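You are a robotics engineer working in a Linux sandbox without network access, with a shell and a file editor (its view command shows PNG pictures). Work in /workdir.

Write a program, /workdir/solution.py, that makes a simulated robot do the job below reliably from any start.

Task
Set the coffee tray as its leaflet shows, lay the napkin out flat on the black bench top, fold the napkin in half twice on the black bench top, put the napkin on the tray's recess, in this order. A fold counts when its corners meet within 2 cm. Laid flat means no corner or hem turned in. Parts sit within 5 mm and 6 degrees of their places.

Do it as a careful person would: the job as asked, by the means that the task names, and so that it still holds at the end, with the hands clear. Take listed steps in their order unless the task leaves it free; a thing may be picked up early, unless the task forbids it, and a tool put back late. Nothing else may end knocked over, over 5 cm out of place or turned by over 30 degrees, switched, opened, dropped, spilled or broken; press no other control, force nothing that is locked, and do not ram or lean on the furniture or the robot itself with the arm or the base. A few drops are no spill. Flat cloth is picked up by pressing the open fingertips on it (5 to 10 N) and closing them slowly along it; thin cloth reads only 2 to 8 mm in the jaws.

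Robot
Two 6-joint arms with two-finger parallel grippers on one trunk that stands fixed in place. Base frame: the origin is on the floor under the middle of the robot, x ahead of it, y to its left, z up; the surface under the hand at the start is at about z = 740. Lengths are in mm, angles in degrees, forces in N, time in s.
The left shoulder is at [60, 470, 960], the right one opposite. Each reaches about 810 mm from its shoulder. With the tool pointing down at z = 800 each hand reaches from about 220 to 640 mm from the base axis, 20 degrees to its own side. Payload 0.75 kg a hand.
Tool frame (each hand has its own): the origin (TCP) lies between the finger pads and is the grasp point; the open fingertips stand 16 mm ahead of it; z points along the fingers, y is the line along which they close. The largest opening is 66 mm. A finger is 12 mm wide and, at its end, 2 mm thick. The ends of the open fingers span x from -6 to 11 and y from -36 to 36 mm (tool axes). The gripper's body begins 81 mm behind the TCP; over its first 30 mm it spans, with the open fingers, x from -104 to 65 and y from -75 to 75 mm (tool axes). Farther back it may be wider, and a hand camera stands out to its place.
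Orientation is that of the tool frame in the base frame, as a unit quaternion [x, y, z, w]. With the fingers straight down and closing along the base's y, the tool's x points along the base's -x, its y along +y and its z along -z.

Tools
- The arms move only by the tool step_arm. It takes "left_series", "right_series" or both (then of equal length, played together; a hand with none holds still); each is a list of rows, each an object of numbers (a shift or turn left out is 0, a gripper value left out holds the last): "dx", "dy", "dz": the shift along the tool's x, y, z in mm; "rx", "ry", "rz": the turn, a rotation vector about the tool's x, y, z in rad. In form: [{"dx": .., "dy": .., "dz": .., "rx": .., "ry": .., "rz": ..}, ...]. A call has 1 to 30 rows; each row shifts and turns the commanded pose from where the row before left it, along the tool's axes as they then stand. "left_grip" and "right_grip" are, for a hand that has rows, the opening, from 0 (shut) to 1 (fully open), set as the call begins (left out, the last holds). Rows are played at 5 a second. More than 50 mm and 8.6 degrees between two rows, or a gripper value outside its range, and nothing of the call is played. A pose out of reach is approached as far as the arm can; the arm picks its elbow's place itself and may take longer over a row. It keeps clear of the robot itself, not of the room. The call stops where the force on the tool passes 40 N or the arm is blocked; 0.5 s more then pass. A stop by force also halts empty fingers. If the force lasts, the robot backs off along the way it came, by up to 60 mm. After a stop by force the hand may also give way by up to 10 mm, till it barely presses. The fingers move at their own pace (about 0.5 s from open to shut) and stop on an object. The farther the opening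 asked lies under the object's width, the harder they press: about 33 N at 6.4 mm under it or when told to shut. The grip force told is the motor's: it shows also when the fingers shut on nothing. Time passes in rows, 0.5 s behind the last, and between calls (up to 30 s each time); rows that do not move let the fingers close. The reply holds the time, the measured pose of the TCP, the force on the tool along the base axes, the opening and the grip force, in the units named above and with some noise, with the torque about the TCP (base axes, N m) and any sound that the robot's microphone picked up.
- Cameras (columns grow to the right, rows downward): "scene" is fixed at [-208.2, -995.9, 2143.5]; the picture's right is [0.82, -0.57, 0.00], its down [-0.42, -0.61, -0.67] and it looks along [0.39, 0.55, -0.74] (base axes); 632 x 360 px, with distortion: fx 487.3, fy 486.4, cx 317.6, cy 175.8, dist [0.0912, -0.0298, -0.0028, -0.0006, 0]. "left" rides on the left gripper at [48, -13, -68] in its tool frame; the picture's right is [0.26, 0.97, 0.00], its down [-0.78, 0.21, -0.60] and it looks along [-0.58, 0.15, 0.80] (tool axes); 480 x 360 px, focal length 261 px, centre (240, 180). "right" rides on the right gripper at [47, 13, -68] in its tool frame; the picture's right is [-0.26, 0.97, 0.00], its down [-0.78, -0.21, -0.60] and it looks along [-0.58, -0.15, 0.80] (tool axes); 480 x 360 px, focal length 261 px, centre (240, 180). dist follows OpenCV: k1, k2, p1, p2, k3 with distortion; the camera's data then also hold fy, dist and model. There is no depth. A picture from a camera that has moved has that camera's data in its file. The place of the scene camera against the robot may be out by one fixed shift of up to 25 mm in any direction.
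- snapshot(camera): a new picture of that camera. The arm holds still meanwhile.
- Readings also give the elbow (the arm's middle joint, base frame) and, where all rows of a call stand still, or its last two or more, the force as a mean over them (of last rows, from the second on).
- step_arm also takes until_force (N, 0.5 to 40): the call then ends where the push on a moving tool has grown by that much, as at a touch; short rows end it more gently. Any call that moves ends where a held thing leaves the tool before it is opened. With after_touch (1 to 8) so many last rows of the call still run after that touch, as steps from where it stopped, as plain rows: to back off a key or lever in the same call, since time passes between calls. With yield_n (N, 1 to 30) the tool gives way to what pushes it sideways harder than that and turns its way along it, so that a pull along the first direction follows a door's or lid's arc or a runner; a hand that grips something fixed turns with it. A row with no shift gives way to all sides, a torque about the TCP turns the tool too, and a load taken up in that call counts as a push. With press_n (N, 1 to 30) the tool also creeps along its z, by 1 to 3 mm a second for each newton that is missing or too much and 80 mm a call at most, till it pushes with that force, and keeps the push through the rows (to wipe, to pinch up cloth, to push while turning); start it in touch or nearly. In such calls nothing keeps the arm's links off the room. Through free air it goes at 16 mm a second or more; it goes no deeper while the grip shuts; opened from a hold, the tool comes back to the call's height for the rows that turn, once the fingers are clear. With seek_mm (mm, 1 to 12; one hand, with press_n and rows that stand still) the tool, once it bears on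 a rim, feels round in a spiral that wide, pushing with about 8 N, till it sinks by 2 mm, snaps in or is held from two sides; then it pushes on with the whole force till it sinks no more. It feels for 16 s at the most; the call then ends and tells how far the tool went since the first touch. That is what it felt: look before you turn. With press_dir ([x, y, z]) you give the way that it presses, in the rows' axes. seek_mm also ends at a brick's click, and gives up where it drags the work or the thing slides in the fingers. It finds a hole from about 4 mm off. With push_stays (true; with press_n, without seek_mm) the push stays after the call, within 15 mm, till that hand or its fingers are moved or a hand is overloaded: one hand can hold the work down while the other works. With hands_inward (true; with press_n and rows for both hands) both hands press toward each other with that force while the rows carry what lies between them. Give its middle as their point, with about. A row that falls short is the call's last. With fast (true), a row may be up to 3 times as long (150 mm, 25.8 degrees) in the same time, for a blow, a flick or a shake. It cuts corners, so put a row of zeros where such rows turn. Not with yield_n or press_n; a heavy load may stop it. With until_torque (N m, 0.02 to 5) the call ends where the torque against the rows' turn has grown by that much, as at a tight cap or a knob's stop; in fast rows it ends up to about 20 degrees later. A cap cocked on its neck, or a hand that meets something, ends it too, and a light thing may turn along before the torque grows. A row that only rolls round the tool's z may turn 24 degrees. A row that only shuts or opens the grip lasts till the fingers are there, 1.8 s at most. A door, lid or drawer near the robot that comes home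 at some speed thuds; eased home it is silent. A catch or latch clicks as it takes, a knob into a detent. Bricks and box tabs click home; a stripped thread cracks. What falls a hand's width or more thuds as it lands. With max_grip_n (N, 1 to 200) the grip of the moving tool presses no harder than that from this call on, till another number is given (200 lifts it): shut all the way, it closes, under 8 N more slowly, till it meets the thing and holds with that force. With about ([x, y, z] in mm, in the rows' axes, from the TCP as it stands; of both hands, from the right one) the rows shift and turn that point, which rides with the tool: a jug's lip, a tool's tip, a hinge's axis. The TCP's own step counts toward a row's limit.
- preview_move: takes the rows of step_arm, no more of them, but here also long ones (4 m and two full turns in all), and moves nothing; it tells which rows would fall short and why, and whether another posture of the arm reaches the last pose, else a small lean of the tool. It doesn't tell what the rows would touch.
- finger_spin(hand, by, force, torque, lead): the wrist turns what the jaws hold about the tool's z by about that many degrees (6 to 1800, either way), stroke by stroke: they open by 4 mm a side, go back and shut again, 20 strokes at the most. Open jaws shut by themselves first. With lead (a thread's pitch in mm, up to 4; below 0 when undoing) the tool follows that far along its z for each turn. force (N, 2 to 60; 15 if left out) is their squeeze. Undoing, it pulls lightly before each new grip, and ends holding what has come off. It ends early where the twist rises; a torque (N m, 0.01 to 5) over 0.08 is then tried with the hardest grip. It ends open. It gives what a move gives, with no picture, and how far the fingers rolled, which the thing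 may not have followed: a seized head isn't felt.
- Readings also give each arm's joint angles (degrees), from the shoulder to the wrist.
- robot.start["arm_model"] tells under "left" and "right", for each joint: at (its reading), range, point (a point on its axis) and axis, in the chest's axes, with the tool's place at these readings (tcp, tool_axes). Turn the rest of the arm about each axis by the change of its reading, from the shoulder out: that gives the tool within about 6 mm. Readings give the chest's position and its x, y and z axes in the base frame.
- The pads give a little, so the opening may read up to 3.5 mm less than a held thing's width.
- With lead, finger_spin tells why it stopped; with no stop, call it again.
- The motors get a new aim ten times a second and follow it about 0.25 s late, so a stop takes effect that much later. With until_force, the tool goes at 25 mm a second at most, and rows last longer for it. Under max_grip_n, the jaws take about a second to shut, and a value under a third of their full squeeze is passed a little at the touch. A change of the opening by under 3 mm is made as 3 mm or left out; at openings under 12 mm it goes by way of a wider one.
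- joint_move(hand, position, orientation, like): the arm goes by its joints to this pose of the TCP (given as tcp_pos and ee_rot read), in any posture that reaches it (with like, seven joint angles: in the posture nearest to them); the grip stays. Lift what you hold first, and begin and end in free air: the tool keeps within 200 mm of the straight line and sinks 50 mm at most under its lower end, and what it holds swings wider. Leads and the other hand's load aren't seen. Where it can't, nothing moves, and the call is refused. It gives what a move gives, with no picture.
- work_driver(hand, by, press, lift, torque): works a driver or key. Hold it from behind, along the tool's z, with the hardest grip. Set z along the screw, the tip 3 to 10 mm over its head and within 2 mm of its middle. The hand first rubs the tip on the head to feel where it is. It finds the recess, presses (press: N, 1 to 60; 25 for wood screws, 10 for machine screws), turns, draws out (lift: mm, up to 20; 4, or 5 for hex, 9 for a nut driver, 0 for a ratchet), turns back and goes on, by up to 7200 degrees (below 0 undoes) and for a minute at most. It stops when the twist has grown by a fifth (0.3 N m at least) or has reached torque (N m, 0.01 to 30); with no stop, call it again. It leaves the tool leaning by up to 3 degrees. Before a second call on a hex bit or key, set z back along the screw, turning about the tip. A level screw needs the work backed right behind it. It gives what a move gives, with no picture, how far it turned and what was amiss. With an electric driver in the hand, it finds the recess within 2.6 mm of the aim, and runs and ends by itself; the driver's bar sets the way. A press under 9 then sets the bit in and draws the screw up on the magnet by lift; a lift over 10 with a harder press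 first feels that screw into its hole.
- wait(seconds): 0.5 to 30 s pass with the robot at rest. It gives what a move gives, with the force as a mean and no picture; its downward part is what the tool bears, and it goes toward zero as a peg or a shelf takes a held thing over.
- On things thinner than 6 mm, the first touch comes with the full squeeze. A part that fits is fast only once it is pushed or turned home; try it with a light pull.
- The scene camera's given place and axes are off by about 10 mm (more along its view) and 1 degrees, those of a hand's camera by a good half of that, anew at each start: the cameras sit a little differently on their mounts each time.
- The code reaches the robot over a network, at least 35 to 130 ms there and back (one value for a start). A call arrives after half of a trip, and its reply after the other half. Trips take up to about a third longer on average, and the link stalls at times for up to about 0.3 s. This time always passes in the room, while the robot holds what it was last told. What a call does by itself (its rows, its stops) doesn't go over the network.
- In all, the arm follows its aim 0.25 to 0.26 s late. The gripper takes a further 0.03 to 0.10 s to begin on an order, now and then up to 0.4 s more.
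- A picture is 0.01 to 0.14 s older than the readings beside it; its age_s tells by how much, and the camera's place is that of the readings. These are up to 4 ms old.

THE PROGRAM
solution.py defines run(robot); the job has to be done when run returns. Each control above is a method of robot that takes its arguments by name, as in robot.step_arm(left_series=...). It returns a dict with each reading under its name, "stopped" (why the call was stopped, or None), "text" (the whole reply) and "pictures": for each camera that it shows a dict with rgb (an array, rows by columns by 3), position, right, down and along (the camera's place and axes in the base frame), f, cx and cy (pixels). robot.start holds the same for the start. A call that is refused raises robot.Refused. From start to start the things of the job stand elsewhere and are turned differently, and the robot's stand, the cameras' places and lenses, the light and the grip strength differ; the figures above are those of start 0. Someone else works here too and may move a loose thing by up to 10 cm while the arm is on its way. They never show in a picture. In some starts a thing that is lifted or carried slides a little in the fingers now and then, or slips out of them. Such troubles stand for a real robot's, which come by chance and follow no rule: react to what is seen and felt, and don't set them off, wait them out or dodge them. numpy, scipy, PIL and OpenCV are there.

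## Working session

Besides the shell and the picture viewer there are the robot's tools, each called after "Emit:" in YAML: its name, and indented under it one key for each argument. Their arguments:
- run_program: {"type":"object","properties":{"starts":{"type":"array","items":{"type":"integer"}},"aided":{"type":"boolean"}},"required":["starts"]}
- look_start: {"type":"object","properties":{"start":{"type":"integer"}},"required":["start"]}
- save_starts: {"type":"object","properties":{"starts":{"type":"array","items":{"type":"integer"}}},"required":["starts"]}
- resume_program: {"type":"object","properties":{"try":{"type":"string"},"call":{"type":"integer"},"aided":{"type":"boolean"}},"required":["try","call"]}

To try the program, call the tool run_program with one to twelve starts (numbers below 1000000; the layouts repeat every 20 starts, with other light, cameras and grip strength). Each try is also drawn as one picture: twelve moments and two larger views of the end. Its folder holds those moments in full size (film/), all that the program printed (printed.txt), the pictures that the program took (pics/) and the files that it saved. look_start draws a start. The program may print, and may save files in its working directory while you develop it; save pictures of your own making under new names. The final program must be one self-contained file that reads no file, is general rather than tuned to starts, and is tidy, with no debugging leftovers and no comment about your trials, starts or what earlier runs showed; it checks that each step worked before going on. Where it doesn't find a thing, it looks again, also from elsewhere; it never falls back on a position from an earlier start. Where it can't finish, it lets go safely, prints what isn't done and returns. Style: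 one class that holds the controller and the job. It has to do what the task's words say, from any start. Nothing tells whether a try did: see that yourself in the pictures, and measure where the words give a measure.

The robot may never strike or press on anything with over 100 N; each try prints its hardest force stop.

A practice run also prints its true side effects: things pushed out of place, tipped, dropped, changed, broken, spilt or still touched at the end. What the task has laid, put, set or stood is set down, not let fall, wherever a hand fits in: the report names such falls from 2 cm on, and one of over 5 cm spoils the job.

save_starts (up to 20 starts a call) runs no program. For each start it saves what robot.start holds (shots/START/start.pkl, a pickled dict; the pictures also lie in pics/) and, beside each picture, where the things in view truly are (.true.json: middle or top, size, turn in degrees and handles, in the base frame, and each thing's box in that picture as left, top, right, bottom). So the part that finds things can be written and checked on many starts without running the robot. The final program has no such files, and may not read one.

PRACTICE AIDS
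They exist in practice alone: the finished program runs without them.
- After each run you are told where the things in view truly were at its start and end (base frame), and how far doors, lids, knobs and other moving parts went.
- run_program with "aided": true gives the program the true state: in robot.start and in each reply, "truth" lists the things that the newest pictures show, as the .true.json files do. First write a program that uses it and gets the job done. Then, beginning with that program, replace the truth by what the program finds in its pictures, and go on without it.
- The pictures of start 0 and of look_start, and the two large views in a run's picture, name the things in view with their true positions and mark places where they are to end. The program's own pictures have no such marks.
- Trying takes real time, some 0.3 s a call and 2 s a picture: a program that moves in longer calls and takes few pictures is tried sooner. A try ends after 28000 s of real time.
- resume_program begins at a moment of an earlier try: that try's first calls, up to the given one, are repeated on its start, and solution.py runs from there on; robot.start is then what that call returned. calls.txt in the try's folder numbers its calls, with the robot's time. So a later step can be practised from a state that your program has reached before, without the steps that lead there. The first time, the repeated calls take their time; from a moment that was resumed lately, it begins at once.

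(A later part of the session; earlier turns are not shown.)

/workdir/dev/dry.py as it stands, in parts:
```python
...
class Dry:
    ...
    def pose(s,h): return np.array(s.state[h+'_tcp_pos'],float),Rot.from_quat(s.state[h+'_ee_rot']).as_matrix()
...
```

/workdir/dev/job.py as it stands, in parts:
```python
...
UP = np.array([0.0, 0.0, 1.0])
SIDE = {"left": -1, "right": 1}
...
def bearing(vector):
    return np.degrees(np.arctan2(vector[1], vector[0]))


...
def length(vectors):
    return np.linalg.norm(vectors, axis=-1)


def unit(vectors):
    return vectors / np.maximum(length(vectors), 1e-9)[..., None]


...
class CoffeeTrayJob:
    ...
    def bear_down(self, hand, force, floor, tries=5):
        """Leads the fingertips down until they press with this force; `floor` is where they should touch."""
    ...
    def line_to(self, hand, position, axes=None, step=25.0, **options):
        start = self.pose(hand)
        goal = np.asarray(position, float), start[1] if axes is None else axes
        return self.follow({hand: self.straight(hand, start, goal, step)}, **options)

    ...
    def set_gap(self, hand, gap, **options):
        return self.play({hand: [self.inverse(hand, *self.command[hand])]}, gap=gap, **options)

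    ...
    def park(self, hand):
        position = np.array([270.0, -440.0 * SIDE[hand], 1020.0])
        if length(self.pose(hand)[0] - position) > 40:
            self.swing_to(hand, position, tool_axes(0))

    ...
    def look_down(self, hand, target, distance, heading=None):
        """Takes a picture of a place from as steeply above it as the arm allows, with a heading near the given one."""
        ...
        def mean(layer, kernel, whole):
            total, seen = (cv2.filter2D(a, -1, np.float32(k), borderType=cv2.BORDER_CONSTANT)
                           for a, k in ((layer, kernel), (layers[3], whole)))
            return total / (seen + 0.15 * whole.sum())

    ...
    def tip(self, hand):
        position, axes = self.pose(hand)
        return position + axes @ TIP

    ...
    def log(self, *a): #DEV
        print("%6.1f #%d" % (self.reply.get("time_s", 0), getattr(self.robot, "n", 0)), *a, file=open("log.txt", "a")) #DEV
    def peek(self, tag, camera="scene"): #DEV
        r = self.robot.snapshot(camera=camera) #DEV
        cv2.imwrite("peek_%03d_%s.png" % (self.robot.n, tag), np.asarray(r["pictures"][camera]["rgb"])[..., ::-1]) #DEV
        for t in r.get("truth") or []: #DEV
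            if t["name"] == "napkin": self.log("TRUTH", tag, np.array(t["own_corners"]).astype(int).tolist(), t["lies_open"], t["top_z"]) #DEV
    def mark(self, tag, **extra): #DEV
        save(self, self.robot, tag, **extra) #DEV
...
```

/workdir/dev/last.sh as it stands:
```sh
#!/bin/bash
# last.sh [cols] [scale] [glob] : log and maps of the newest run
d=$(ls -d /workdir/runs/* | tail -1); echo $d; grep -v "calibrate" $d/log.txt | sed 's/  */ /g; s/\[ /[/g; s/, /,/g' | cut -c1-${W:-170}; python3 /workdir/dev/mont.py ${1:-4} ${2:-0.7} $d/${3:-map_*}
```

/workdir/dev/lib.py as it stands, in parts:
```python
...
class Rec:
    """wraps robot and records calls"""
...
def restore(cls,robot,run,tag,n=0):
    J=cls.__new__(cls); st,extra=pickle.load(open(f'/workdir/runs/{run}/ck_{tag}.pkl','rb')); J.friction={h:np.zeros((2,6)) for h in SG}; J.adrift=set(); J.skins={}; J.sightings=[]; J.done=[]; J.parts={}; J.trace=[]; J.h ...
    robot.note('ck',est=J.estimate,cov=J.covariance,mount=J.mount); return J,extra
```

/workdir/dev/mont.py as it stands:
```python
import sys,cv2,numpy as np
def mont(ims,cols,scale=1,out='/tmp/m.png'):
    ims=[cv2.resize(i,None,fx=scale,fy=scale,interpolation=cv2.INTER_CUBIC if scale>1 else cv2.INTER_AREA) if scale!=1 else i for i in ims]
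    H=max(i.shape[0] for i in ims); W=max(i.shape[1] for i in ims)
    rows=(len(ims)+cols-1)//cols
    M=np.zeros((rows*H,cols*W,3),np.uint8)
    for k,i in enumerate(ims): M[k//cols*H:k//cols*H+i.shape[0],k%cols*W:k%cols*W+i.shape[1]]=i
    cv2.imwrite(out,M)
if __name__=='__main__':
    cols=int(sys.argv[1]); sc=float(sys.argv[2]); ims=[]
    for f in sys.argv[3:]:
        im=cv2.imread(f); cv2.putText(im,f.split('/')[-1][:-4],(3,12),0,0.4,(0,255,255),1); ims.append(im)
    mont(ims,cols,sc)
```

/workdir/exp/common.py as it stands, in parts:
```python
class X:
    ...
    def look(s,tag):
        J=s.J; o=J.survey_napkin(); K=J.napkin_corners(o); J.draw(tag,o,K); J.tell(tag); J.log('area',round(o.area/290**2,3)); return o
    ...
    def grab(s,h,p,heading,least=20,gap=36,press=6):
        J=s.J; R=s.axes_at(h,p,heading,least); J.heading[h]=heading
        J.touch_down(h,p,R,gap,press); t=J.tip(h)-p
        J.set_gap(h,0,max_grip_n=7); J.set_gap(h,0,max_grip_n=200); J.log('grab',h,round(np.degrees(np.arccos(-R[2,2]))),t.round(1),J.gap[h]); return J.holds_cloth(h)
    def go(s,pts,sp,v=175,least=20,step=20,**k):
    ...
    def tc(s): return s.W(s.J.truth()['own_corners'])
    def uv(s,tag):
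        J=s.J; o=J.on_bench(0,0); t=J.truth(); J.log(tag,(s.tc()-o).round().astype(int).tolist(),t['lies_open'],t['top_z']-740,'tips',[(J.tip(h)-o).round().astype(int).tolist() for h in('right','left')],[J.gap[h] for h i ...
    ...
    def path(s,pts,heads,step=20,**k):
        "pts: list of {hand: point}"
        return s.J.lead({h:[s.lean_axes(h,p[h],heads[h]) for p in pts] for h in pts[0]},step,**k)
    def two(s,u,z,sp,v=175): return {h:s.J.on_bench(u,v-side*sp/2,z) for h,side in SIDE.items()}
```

```bash
cd /workdir && dev/last.sh 4 0.9 '[mp][ae][pe]*.png' | grep -v TRUTH
```

```text
/workdir/runs/043_start0
 429.3 #248 press right 36.0 [1.06 0.31 4.29] [-2.0,-7.2,8.0] 46 46 12
 434.2 #250 firm right 1.7 [5.88 -0.43 4.16] [1.7,1.1,8.0] 46 46 12
 443.8 #257 press left 36.0 [-1.54 0.64 0.66] [1.9,-0.9,12.1] -42 -42 0
 447.7 #259 firm left 3.1 [-1.72 -0.17 0.67] [-1.3,0.2,10.2] -42 -42 0
 447.7 #259 held [[301,357,3],[310,64,13],[34,46,11],[24,325,1]] 0.87 15.0 tips [[55,63,4],[46,307,1]] [1.7,3.1]
 447.7 #259 sp 226.9080672538969
 447.7 #259 CHECKPOINT held call 259
 452.0 #260 hang [[21,329,56],[59,47,62],[6,41,305],[15,297,285]] 0.12 316.0 tips [[28,59,303],[28,290,305]] [1.7,2.0]
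 453.8 #261 brush [[56,332,1],[69,48,6],[66,40,239],[75,295,220]] 0.17 250.0 tips [[88,58,237],[88,289,240]] [1.7,2.0]
 456.1 #262 half [[67,330,1],[81,43,2],[176,39,128],[184,294,110]] 0.5 140.0 tips [[197,57,128],[198,288,130]] [1.7,2.0]
 458.5 #264 STOPPED stopped in row 6 (left hand): the held thing left the tool; the commanded pose is now the measured one []
 458.5 #264 back75 [[76,332,1],[82,42,2],[133,17,86],[155,281,3]] 0.5 88.0 tips [[154,35,80],[164,306,69]] [1.7,0.3]
 461.2 #268 STOPPED None ['row 4 (row 4: joint 2 at its end (1 is at the shoulder); short by 7.0 mm and 0.0 degrees)']
 461.2 #268 back30 [[76,331,1],[81,41,2],[111,29,44],[154,279,3]] 0.49 46.0 tips [[131,46,37],[139,300,40]] [1.7,0.3]
 462.6 #271 STOPPED None ['row 2 (row 2: joint 2 at its end (1 is at the shoulder); short by 7.0 mm and 0.0 degrees)']
 462.6 #271 back0 [[76,331,1],[81,41,2],[100,38,44],[154,279,3]] 0.49 46.0 tips [[121,55,38],[120,298,23]] [1.7,0.3]
 462.6 #271 CHECKPOINT laid call 271
 473.3 #280 STOPPED None ['row 1 (row 1: joint 2 at its end (1 is at the shoulder); short by 11.0 mm and 1.0 degrees)']
 474.3 #281 open [[83,335,1],[77,39,1],[102,23,7],[156,284,5]] 0.5 25.0 tips [[115,51,4],[116,299,1]] [35.7,36.0]
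 491.8 #292 area 0.529
 491.8 #292 f1 [[81,334,1],[78,39,1],[98,28,9],[157,282,3]] 0.5 25.0 tips [[9,-483,263],[92,69,335]] [35.7,66.0]
 491.8 #292 CHECKPOINT f1 call 292
```

View /tmp/m.png

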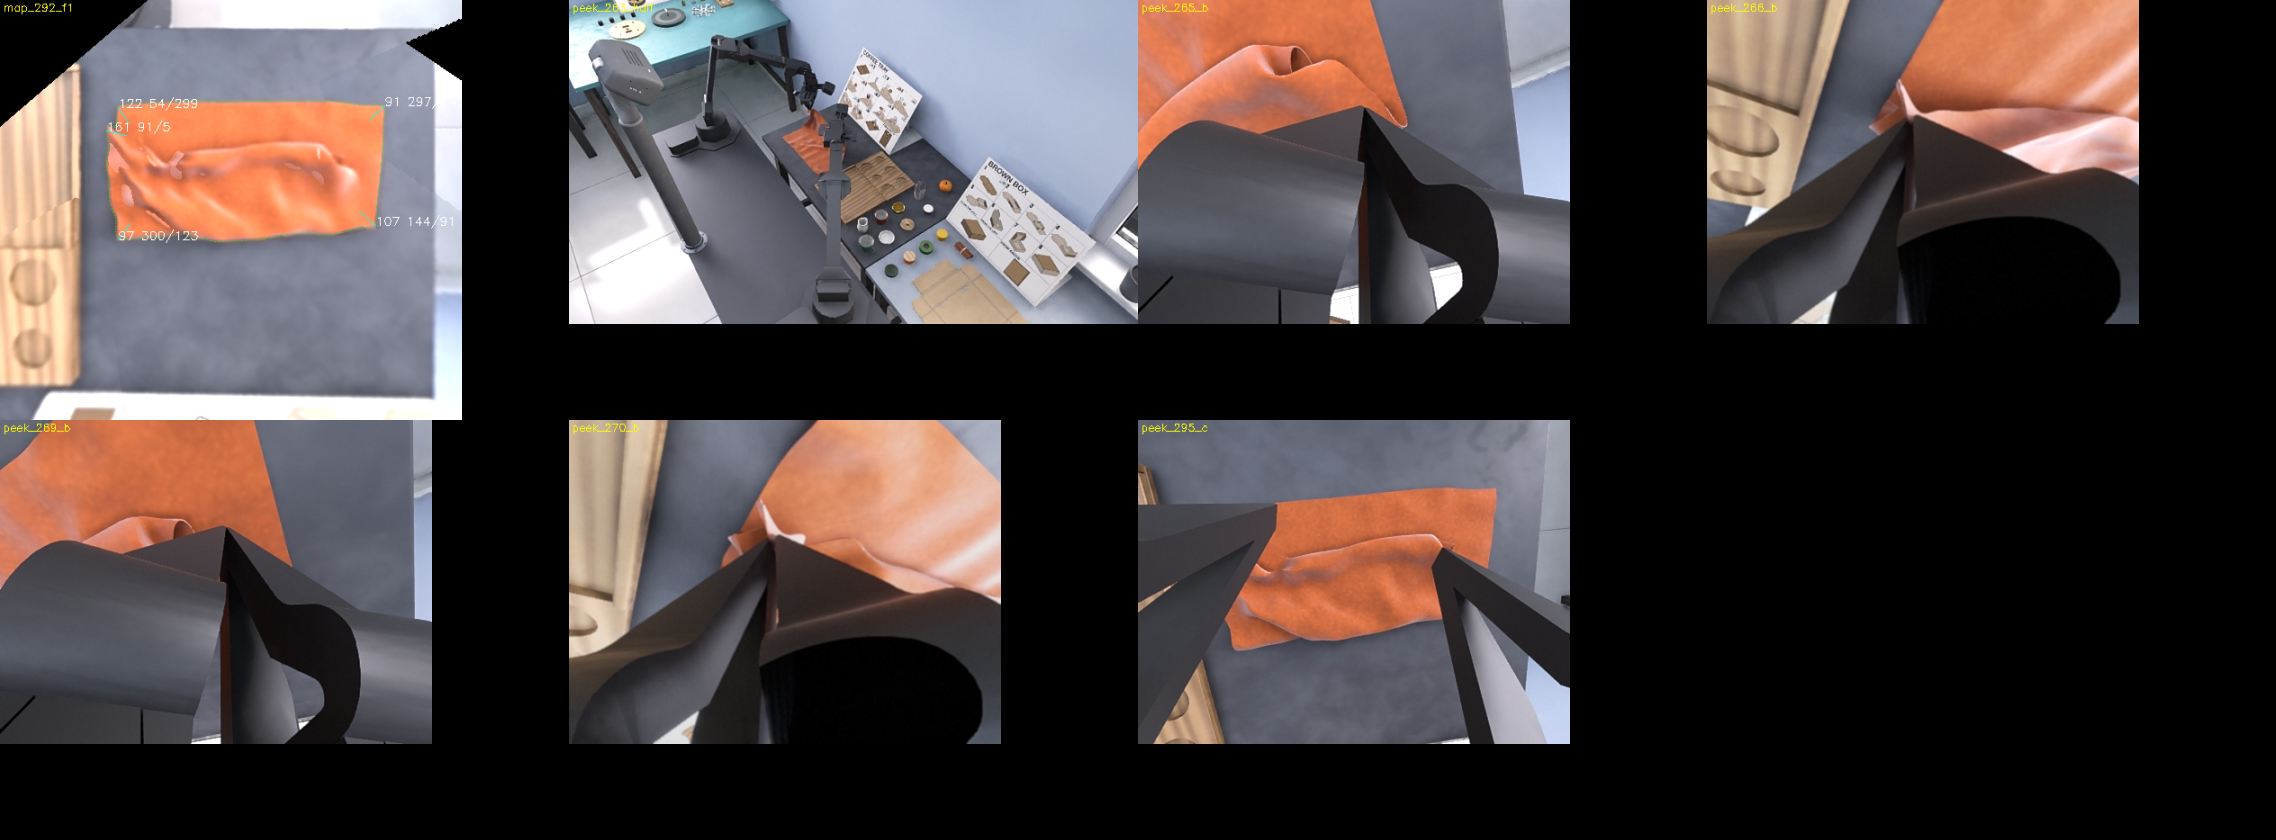

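```bash
cd /workdir && cat > exp/r7.py <<'E'
exec(open('/workdir/exp/common.py').read())
def run(robot):
    robot=Rec(robot); J,e=restore(CoffeeTrayJob,robot,'043_start0','held',259); x=X(J,robot)
    H={'right':45,'left':-45}; sp=232
    x.path([x.two(u,z,sp) for u,z in((70,60),(50,200),(-5,305))],H); x.uv('hang')
    x.path([x.two(u,z,sp) for u,z in((-5,255),(45,240))],H); x.uv('brush')
    x.path([x.two(u,z,sp) for u,z in((160,125),)],H); x.uv('half')
    for back,z in((70,70),(30,30),(0,6)):
        C=x.tc(); C[:,2]=740; d=unit(C[0]-C[1]); n=np.cross(d,UP); m=(C[0]+C[1])/2+(21+back)*n+z*UP
        x.path([{h:m-side*sp/2*d for h,side in SIDE.items()}],H,15,rest=2); x.uv('back%d'%back)
        if back:
            for h in SIDE: J.peek('b',h)
    J.mark('laid')
    for h in SIDE: J.bear_down(h,3,743); J.set_gap(h,36)
    x.uv('open')
    for h in SIDE:
        p,A=J.pose(h); J.line_to(h,p+25*UP,step=8); J.line_to(h,p+50*UP-30*A[:,2])
    J.park('right'); x.look('f1'); x.uv('f1'); J.mark('f1'); J.look_down('left',x.C().mean(0)+[60,0,0],260,-20); J.peek('c','left')
E
python3 dev/build.py exp/r7.py && python3 dev/dry.py 043_start0 259 240 | tail -3
```

```text
dry ok: calls 27 rows 213 cpu 0
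```

Emit:
resume_program:
  try: "043_start0"
  call: 259
  aided: true

```text
start 0: the program ran to its end; ended at 487 s after 26 calls; force stops 0; side effects: none; picture: runs/044_start0/film.png
truly, at the start (base frame, mm): small water glass middle [610.0, -238.0, 776.0], turned -57.0 degrees; brass candle dish middle [503.0, -238.0, 746.0], turned -80.0 degrees; mini pumpkin middle [724.0, -266.0, 763.0], turned -94.0 degrees; red sugar pot middle [415.0, -242.0, 759.0], turned -90.0 degrees; little cream jug middle [333.0, -235.0, 766.0], turned -163.0 degrees; little saucer middle [381.0, -321.0, 748.0], turned -96.0 degrees; green coffee cup middle [298.0, -318.0, 765.0], turned -84.0 degrees; wooden sugar lid middle [482.0, -319.0, 753.0], turned -84.0 degrees; night light candle middle [590.0, -313.0, 751.0], turned -112.0 degrees; napkin middle [500.0, 206.0, 757.0], its own corners [[496.0, 313.0, 742.0], [491.0, 222.0, 740.0], [450.0, 119.0, 741.0], [461.0, 116.0, 743.0]], 21% lying open; black bench top top [545.0, 33.0, 740.0], turned 90.0 degrees; tray's recess top [391.0, -72.0, 748.0], turned -90.0 degrees; oak coffee tray middle [460.0, -72.0, 749.0], turned -90.0 degrees; raffia spool middle [395.0, -435.0, 754.0], turned -90.0 degrees; pin frog middle [315.0, -435.0, 750.0], turned -90.0 degrees; stem tape middle [475.0, -435.0, 749.0], turned -90.0 degrees
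truly, at the end (base frame, mm): small water glass middle [610.0, -238.0, 776.0], turned -57.0 degrees; mini pumpkin middle [724.0, -266.0, 763.0], turned -94.0 degrees; red sugar pot middle [415.0, -242.0, 759.0], turned -90.0 degrees; little cream jug middle [333.0, -235.0, 766.0], turned -163.0 degrees; little saucer middle [381.0, -321.0, 748.0], turned -96.0 degrees; green coffee cup middle [298.0, -318.0, 765.0], turned -84.0 degrees; wooden sugar lid middle [482.0, -319.0, 753.0], turned -84.0 degrees; night light candle middle [590.0, -313.0, 751.0], turned -112.0 degrees; napkin middle [358.0, 237.0, 744.0], its own corners [[267.0, 376.0, 741.0], [304.0, 84.0, 741.0], [302.0, 99.0, 747.0], [294.0, 358.0, 742.0]], 50% lying open; black bench top top [545.0, 33.0, 740.0], turned 90.0 degrees; tray's recess top [391.0, -72.0, 748.0], turned -90.0 degrees; pin frog middle [315.0, -435.0, 750.0], turned -90.0 degrees; raffia spool middle [395.0, -435.0, 754.0], turned -90.0 degrees; brown box right front ear middle [317.0, -592.0, 741.0], turned to -0.0 degrees (shut 90.0, open 0.0); brown box inner wall middle [430.0, -532.0, 741.0], turned to -0.0 degrees (shut 90.0, open 0.0); stem tape middle [475.0, -435.0, 749.0], turned -90.0 degrees
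truly, parts that move: brown box right front ear turns from 90 (shut) to 0 (open) degrees: -0 at the start, -0 to -0 on the way, -0 at the end; brown box inner wall turns from 90 (shut) to 0 (open) degrees: -0 at the start, -0 to -0 on the way, -0 at the end; brown box wall top turns from 90 (shut) to 0 (open) degrees: -0 at the start, -0 to -0 on the way, -0 at the end
```

```bash
cd /workdir && dev/last.sh 3 0.9 '[mp][ae][pe]*.png' | grep -v TRUTH
```

```text
/workdir/runs/044_start0
 452.0 #260 hang [[-6,330,56],[31,49,62],[-23,38,308],[-15,299,285]] 0.13 316.0 tips [[-2,57,305],[-2,293,305]] [1.7,2.0]
 453.8 #261 brush [[18,335,1],[29,51,6],[28,39,242],[35,299,220]] 0.18 251.0 tips [[49,57,237],[48,292,240]] [1.7,2.0]
 456.4 #262 half [[28,333,1],[44,45,2],[142,38,125],[150,297,105]] 0.52 136.0 tips [[163,55,123],[163,290,126]] [1.7,2.0]
 458.4 #263 back70 [[25,334,1],[46,45,1],[116,59,73],[106,315,50]] 0.52 81.0 tips [[136,77,70],[120,310,71]] [1.7,2.0]
 460.6 #266 back30 [[25,334,1],[46,45,1],[77,57,34],[64,314,8]] 0.5 40.0 tips [[97,75,29],[78,309,30]] [1.7,2.0]
 462.6 #269 back0 [[13,332,1],[43,43,1],[47,57,13],[42,313,1]] 0.49 31.0 tips [[68,74,6],[49,306,6]] [1.7,2.0]
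 462.6 #269 CHECKPOINT laid call 269
 468.0 #273 open [[15,333,1],[48,38,1],[48,54,3],[43,314,1]] 0.5 29.0 tips [[63,77,7],[47,306,1]] [35.7,36.0]
 484.2 #282 area 0.521
 484.2 #282 f1 [[15,331,1],[49,39,1],[47,54,7],[42,313,2]] 0.5 29.0 tips [[9,-482,265],[92,69,335]] [35.7,66.0]
 484.2 #282 CHECKPOINT f1 call 282
```

View /tmp/m.png

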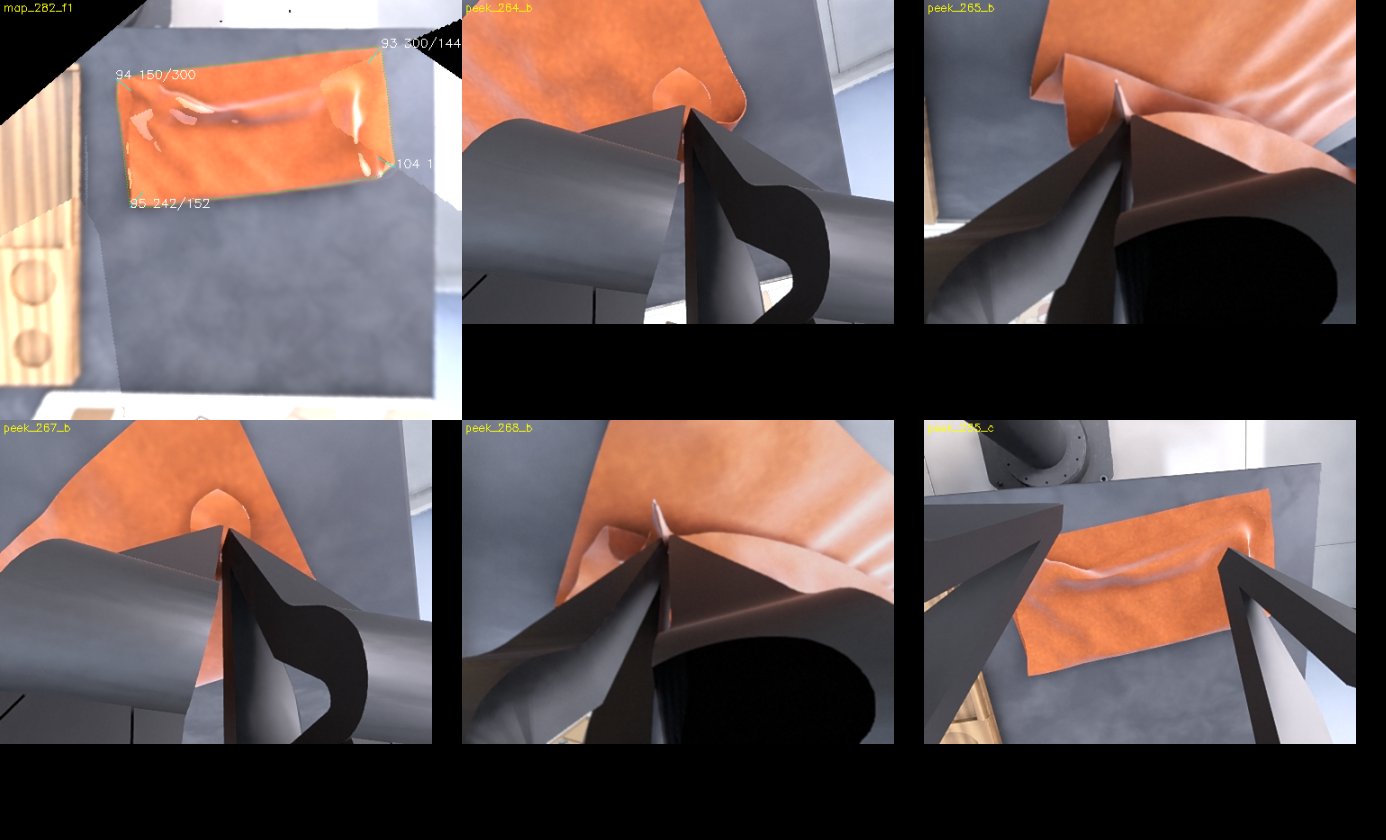

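```bash
cd /workdir && cat >> exp/common.py <<'E'
    def mid_grab(s,off=0,side_in=16,gap=36,least=0):
        J=s.J; C=s.C(); o=np.argsort(C[:,1]); a,b=C[o[:2]].mean(0),C[o[2:]].mean(0); d=unit(b-a); n=np.cross(d,UP)
        s.grab('left',b-side_in*d+off*n,bearing(-d),least,gap); s.uv('l')
        C=s.C(); a=C[o[:2]].mean(0); s.grab('right',a+side_in*d+off*n,bearing(d),least,gap); s.uv('held')
        return length(J.tip('left')-J.tip('right'))
    def miss(s,tag):
        C=s.tc(); o=np.argsort(C[:,1]); s.J.log(tag,'MISS',[(C[a]-C[b]).round().tolist() for a,b in((0,3),(1,2))])
    def off(s,gap=14):
        J=s.J
        for h in SIDE:
            if J.gap[h]<12:
                J.set_gap(h,gap); p,A=J.pose(h); J.line_to(h,p-30*A[:,2]+5*UP,step=10); J.line_to(h,p-40*A[:,2]+60*UP)
E
cat > exp/r8.py <<'E'
exec(open('/workdir/exp/common.py').read())
def run(robot):
    robot=Rec(robot); J,e=restore(CoffeeTrayJob,robot,'042_start0','a',240); x=X(J,robot)
    J.park('left'); sp=x.mid_grab(); J.mark('held')
    x.go([(175,60),(185,175)],sp,least=10); x.uv('hang'); J.peek('h','left')
    x.go([(215,175),(205,135),(170,115)],sp,least=10); x.uv('brush')
    x.go([(75,20,20),(45,6,25)],sp,least=10,rest=2); x.uv('laid'); x.miss('laid')
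    x.go([(60,60),(40,175),(20,175)],sp,least=10); x.uv('hang')
    x.go([(25,135),(60,115),(155,20,-20),(185,6,-25)],sp,least=10,rest=2); x.uv('laid2'); x.miss('laid2')
    x.off(); J.park('right'); x.look('f1'); x.uv('f1'); x.miss('f1'); J.mark('f1'); J.look_down('left',x.C().mean(0)+[60,0,0],260,-20); J.peek('c','left')
E
python3 dev/build.py exp/r8.py && python3 dev/dry.py 042_start0 240 230 | tail -3
```

```text
dry ok: calls 39 rows 278 cpu 1
```

Emit:
resume_program:
  try: "042_start0"
  call: 240
  aided: true

```text
start 0: the program ran to its end; ended at 486 s after 39 calls; force stops 0; side effects: none; picture: runs/045_start0/film.png
truly, at the start (base frame, mm): small water glass middle [610.0, -238.0, 776.0], turned -57.0 degrees; brass candle dish middle [503.0, -238.0, 746.0], turned -80.0 degrees; mini pumpkin middle [724.0, -266.0, 763.0], turned -94.0 degrees; red sugar pot middle [415.0, -242.0, 759.0], turned -90.0 degrees; little cream jug middle [333.0, -235.0, 766.0], turned -163.0 degrees; little saucer middle [381.0, -321.0, 748.0], turned -96.0 degrees; green coffee cup middle [298.0, -318.0, 765.0], turned -84.0 degrees; wooden sugar lid middle [482.0, -319.0, 753.0], turned -84.0 degrees; night light candle middle [590.0, -313.0, 751.0], turned -112.0 degrees; napkin middle [500.0, 206.0, 757.0], its own corners [[496.0, 313.0, 742.0], [491.0, 222.0, 740.0], [450.0, 119.0, 741.0], [461.0, 116.0, 743.0]], 21% lying open; black bench top top [545.0, 33.0, 740.0], turned 90.0 degrees; tray's recess top [391.0, -72.0, 748.0], turned -90.0 degrees; oak coffee tray middle [460.0, -72.0, 749.0], turned -90.0 degrees; raffia spool middle [395.0, -435.0, 754.0], turned -90.0 degrees; pin frog middle [315.0, -435.0, 750.0], turned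 -90.0 degrees; stem tape middle [475.0, -435.0, 749.0], turned -90.0 degrees
truly, at the end (base frame, mm): small water glass middle [610.0, -238.0, 776.0], turned -57.0 degrees; brass candle dish middle [503.0, -238.0, 746.0], turned -80.0 degrees; mini pumpkin middle [724.0, -266.0, 763.0], turned -94.0 degrees; red sugar pot middle [415.0, -242.0, 759.0], turned -90.0 degrees; little cream jug middle [333.0, -235.0, 766.0], turned -163.0 degrees; little saucer middle [381.0, -321.0, 748.0], turned -96.0 degrees; green coffee cup middle [298.0, -318.0, 765.0], turned -84.0 degrees; wooden sugar lid middle [482.0, -319.0, 753.0], turned -84.0 degrees; night light candle middle [590.0, -313.0, 751.0], turned -112.0 degrees; napkin middle [381.0, 217.0, 744.0], its own corners [[324.0, 381.0, 741.0], [327.0, 89.0, 741.0], [336.0, 53.0, 741.0], [316.0, 341.0, 759.0]], 50% lying open; black bench top top [545.0, 33.0, 740.0], turned 90.0 degrees; tray's recess top [391.0, -72.0, 748.0], turned -90.0 degrees; pin frog middle [315.0, -435.0, 750.0], turned -90.0 degrees; raffia spool middle [395.0, -435.0, 754.0], turned -90.0 degrees; brown box right front ear middle [317.0, -592.0, 741.0], turned to -0.0 degrees (shut 90.0, open 0.0); brown box inner wall middle [430.0, -532.0, 741.0], turned to -0.0 degrees (shut 90.0, open 0.0)
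truly, parts that move: brown box right front ear turns from 90 (shut) to 0 (open) degrees: -0 at the start, -0 to -0 on the way, -0 at the end; brown box inner wall turns from 90 (shut) to 0 (open) degrees: -0 at the start, -0 to -0 on the way, -0 at the end
```

```bash
cd /workdir && dev/last.sh 3 0.9 '[mp][ae][pe]*.png' | grep -v TRUTH
```

```text
/workdir/runs/045_start0
 430.1 #248 grab left 0 [2.5 -1. 1.7] 1.7
 430.1 #248 l [[293,362,3],[314,68,13],[28,52,1],[50,345,1]] 0.91 15.0 tips [[6,-483,263],[182,323,2]] [36.0,1.7]
 446.8 #257 grab right 42 [1.6 0.9 7.1] 1.7
 446.8 #257 held [[294,359,3],[301,64,13],[55,44,1],[49,341,1]] 0.85 21.0 tips [[174,77,7],[182,323,1]] [1.7,1.7]
 446.8 #257 CHECKPOINT held call 257
 449.7 #258 hang [[205,335,55],[198,44,42],[186,6,74],[167,298,46]] 0.18 186.0 tips [[186,48,172],[188,297,175]] [1.7,1.7]
 452.2 #260 brush [[203,329,1],[220,43,7],[194,12,4],[184,304,1]] 0.26 127.0 tips [[171,49,115],[173,298,116]] [1.7,1.7]
 455.1 #261 STOPPED None ['row 9 (row 9: joint 6 at its end (1 is at the shoulder); short by 3.0 mm and 1.0 degrees)']
 455.1 #261 laid [[176,339,3],[200,48,11],[161,13,2],[155,294,1]] 0.51 26.0 tips [[59,52,13],[60,299,13]] [1.7,1.7]
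 455.1 #261 laid MISS [[21.0,45.0,2.0],[39.0,36.0,9.0]]
 458.8 #262 hang [[-2,324,56],[43,36,61],[49,7,95],[-10,287,62]] 0.14 209.0 tips [[21,50,199],[24,299,176]] [1.7,1.7]
 465.1 #265 laid2 [[72,336,1],[73,43,1],[85,7,1],[65,296,19]] 0.48 26.0 tips [[189,51,15],[189,296,6]] [1.7,1.7]
 465.1 #265 laid2 MISS [[7.0,40.0,-18.0],[-12.0,36.0,0.0]]
 483.1 #276 area 0.513
 483.1 #276 f1 [[72,335,1],[72,43,1],[81,7,1],[64,295,19]] 0.5 22.0 tips [[8,-484,264],[90,69,335]] [13.6,66.0]
 483.1 #276 f1 MISS [[8.0,40.0,-18.0],[-9.0,36.0,0.0]]
 483.1 #276 CHECKPOINT f1 call 276
```

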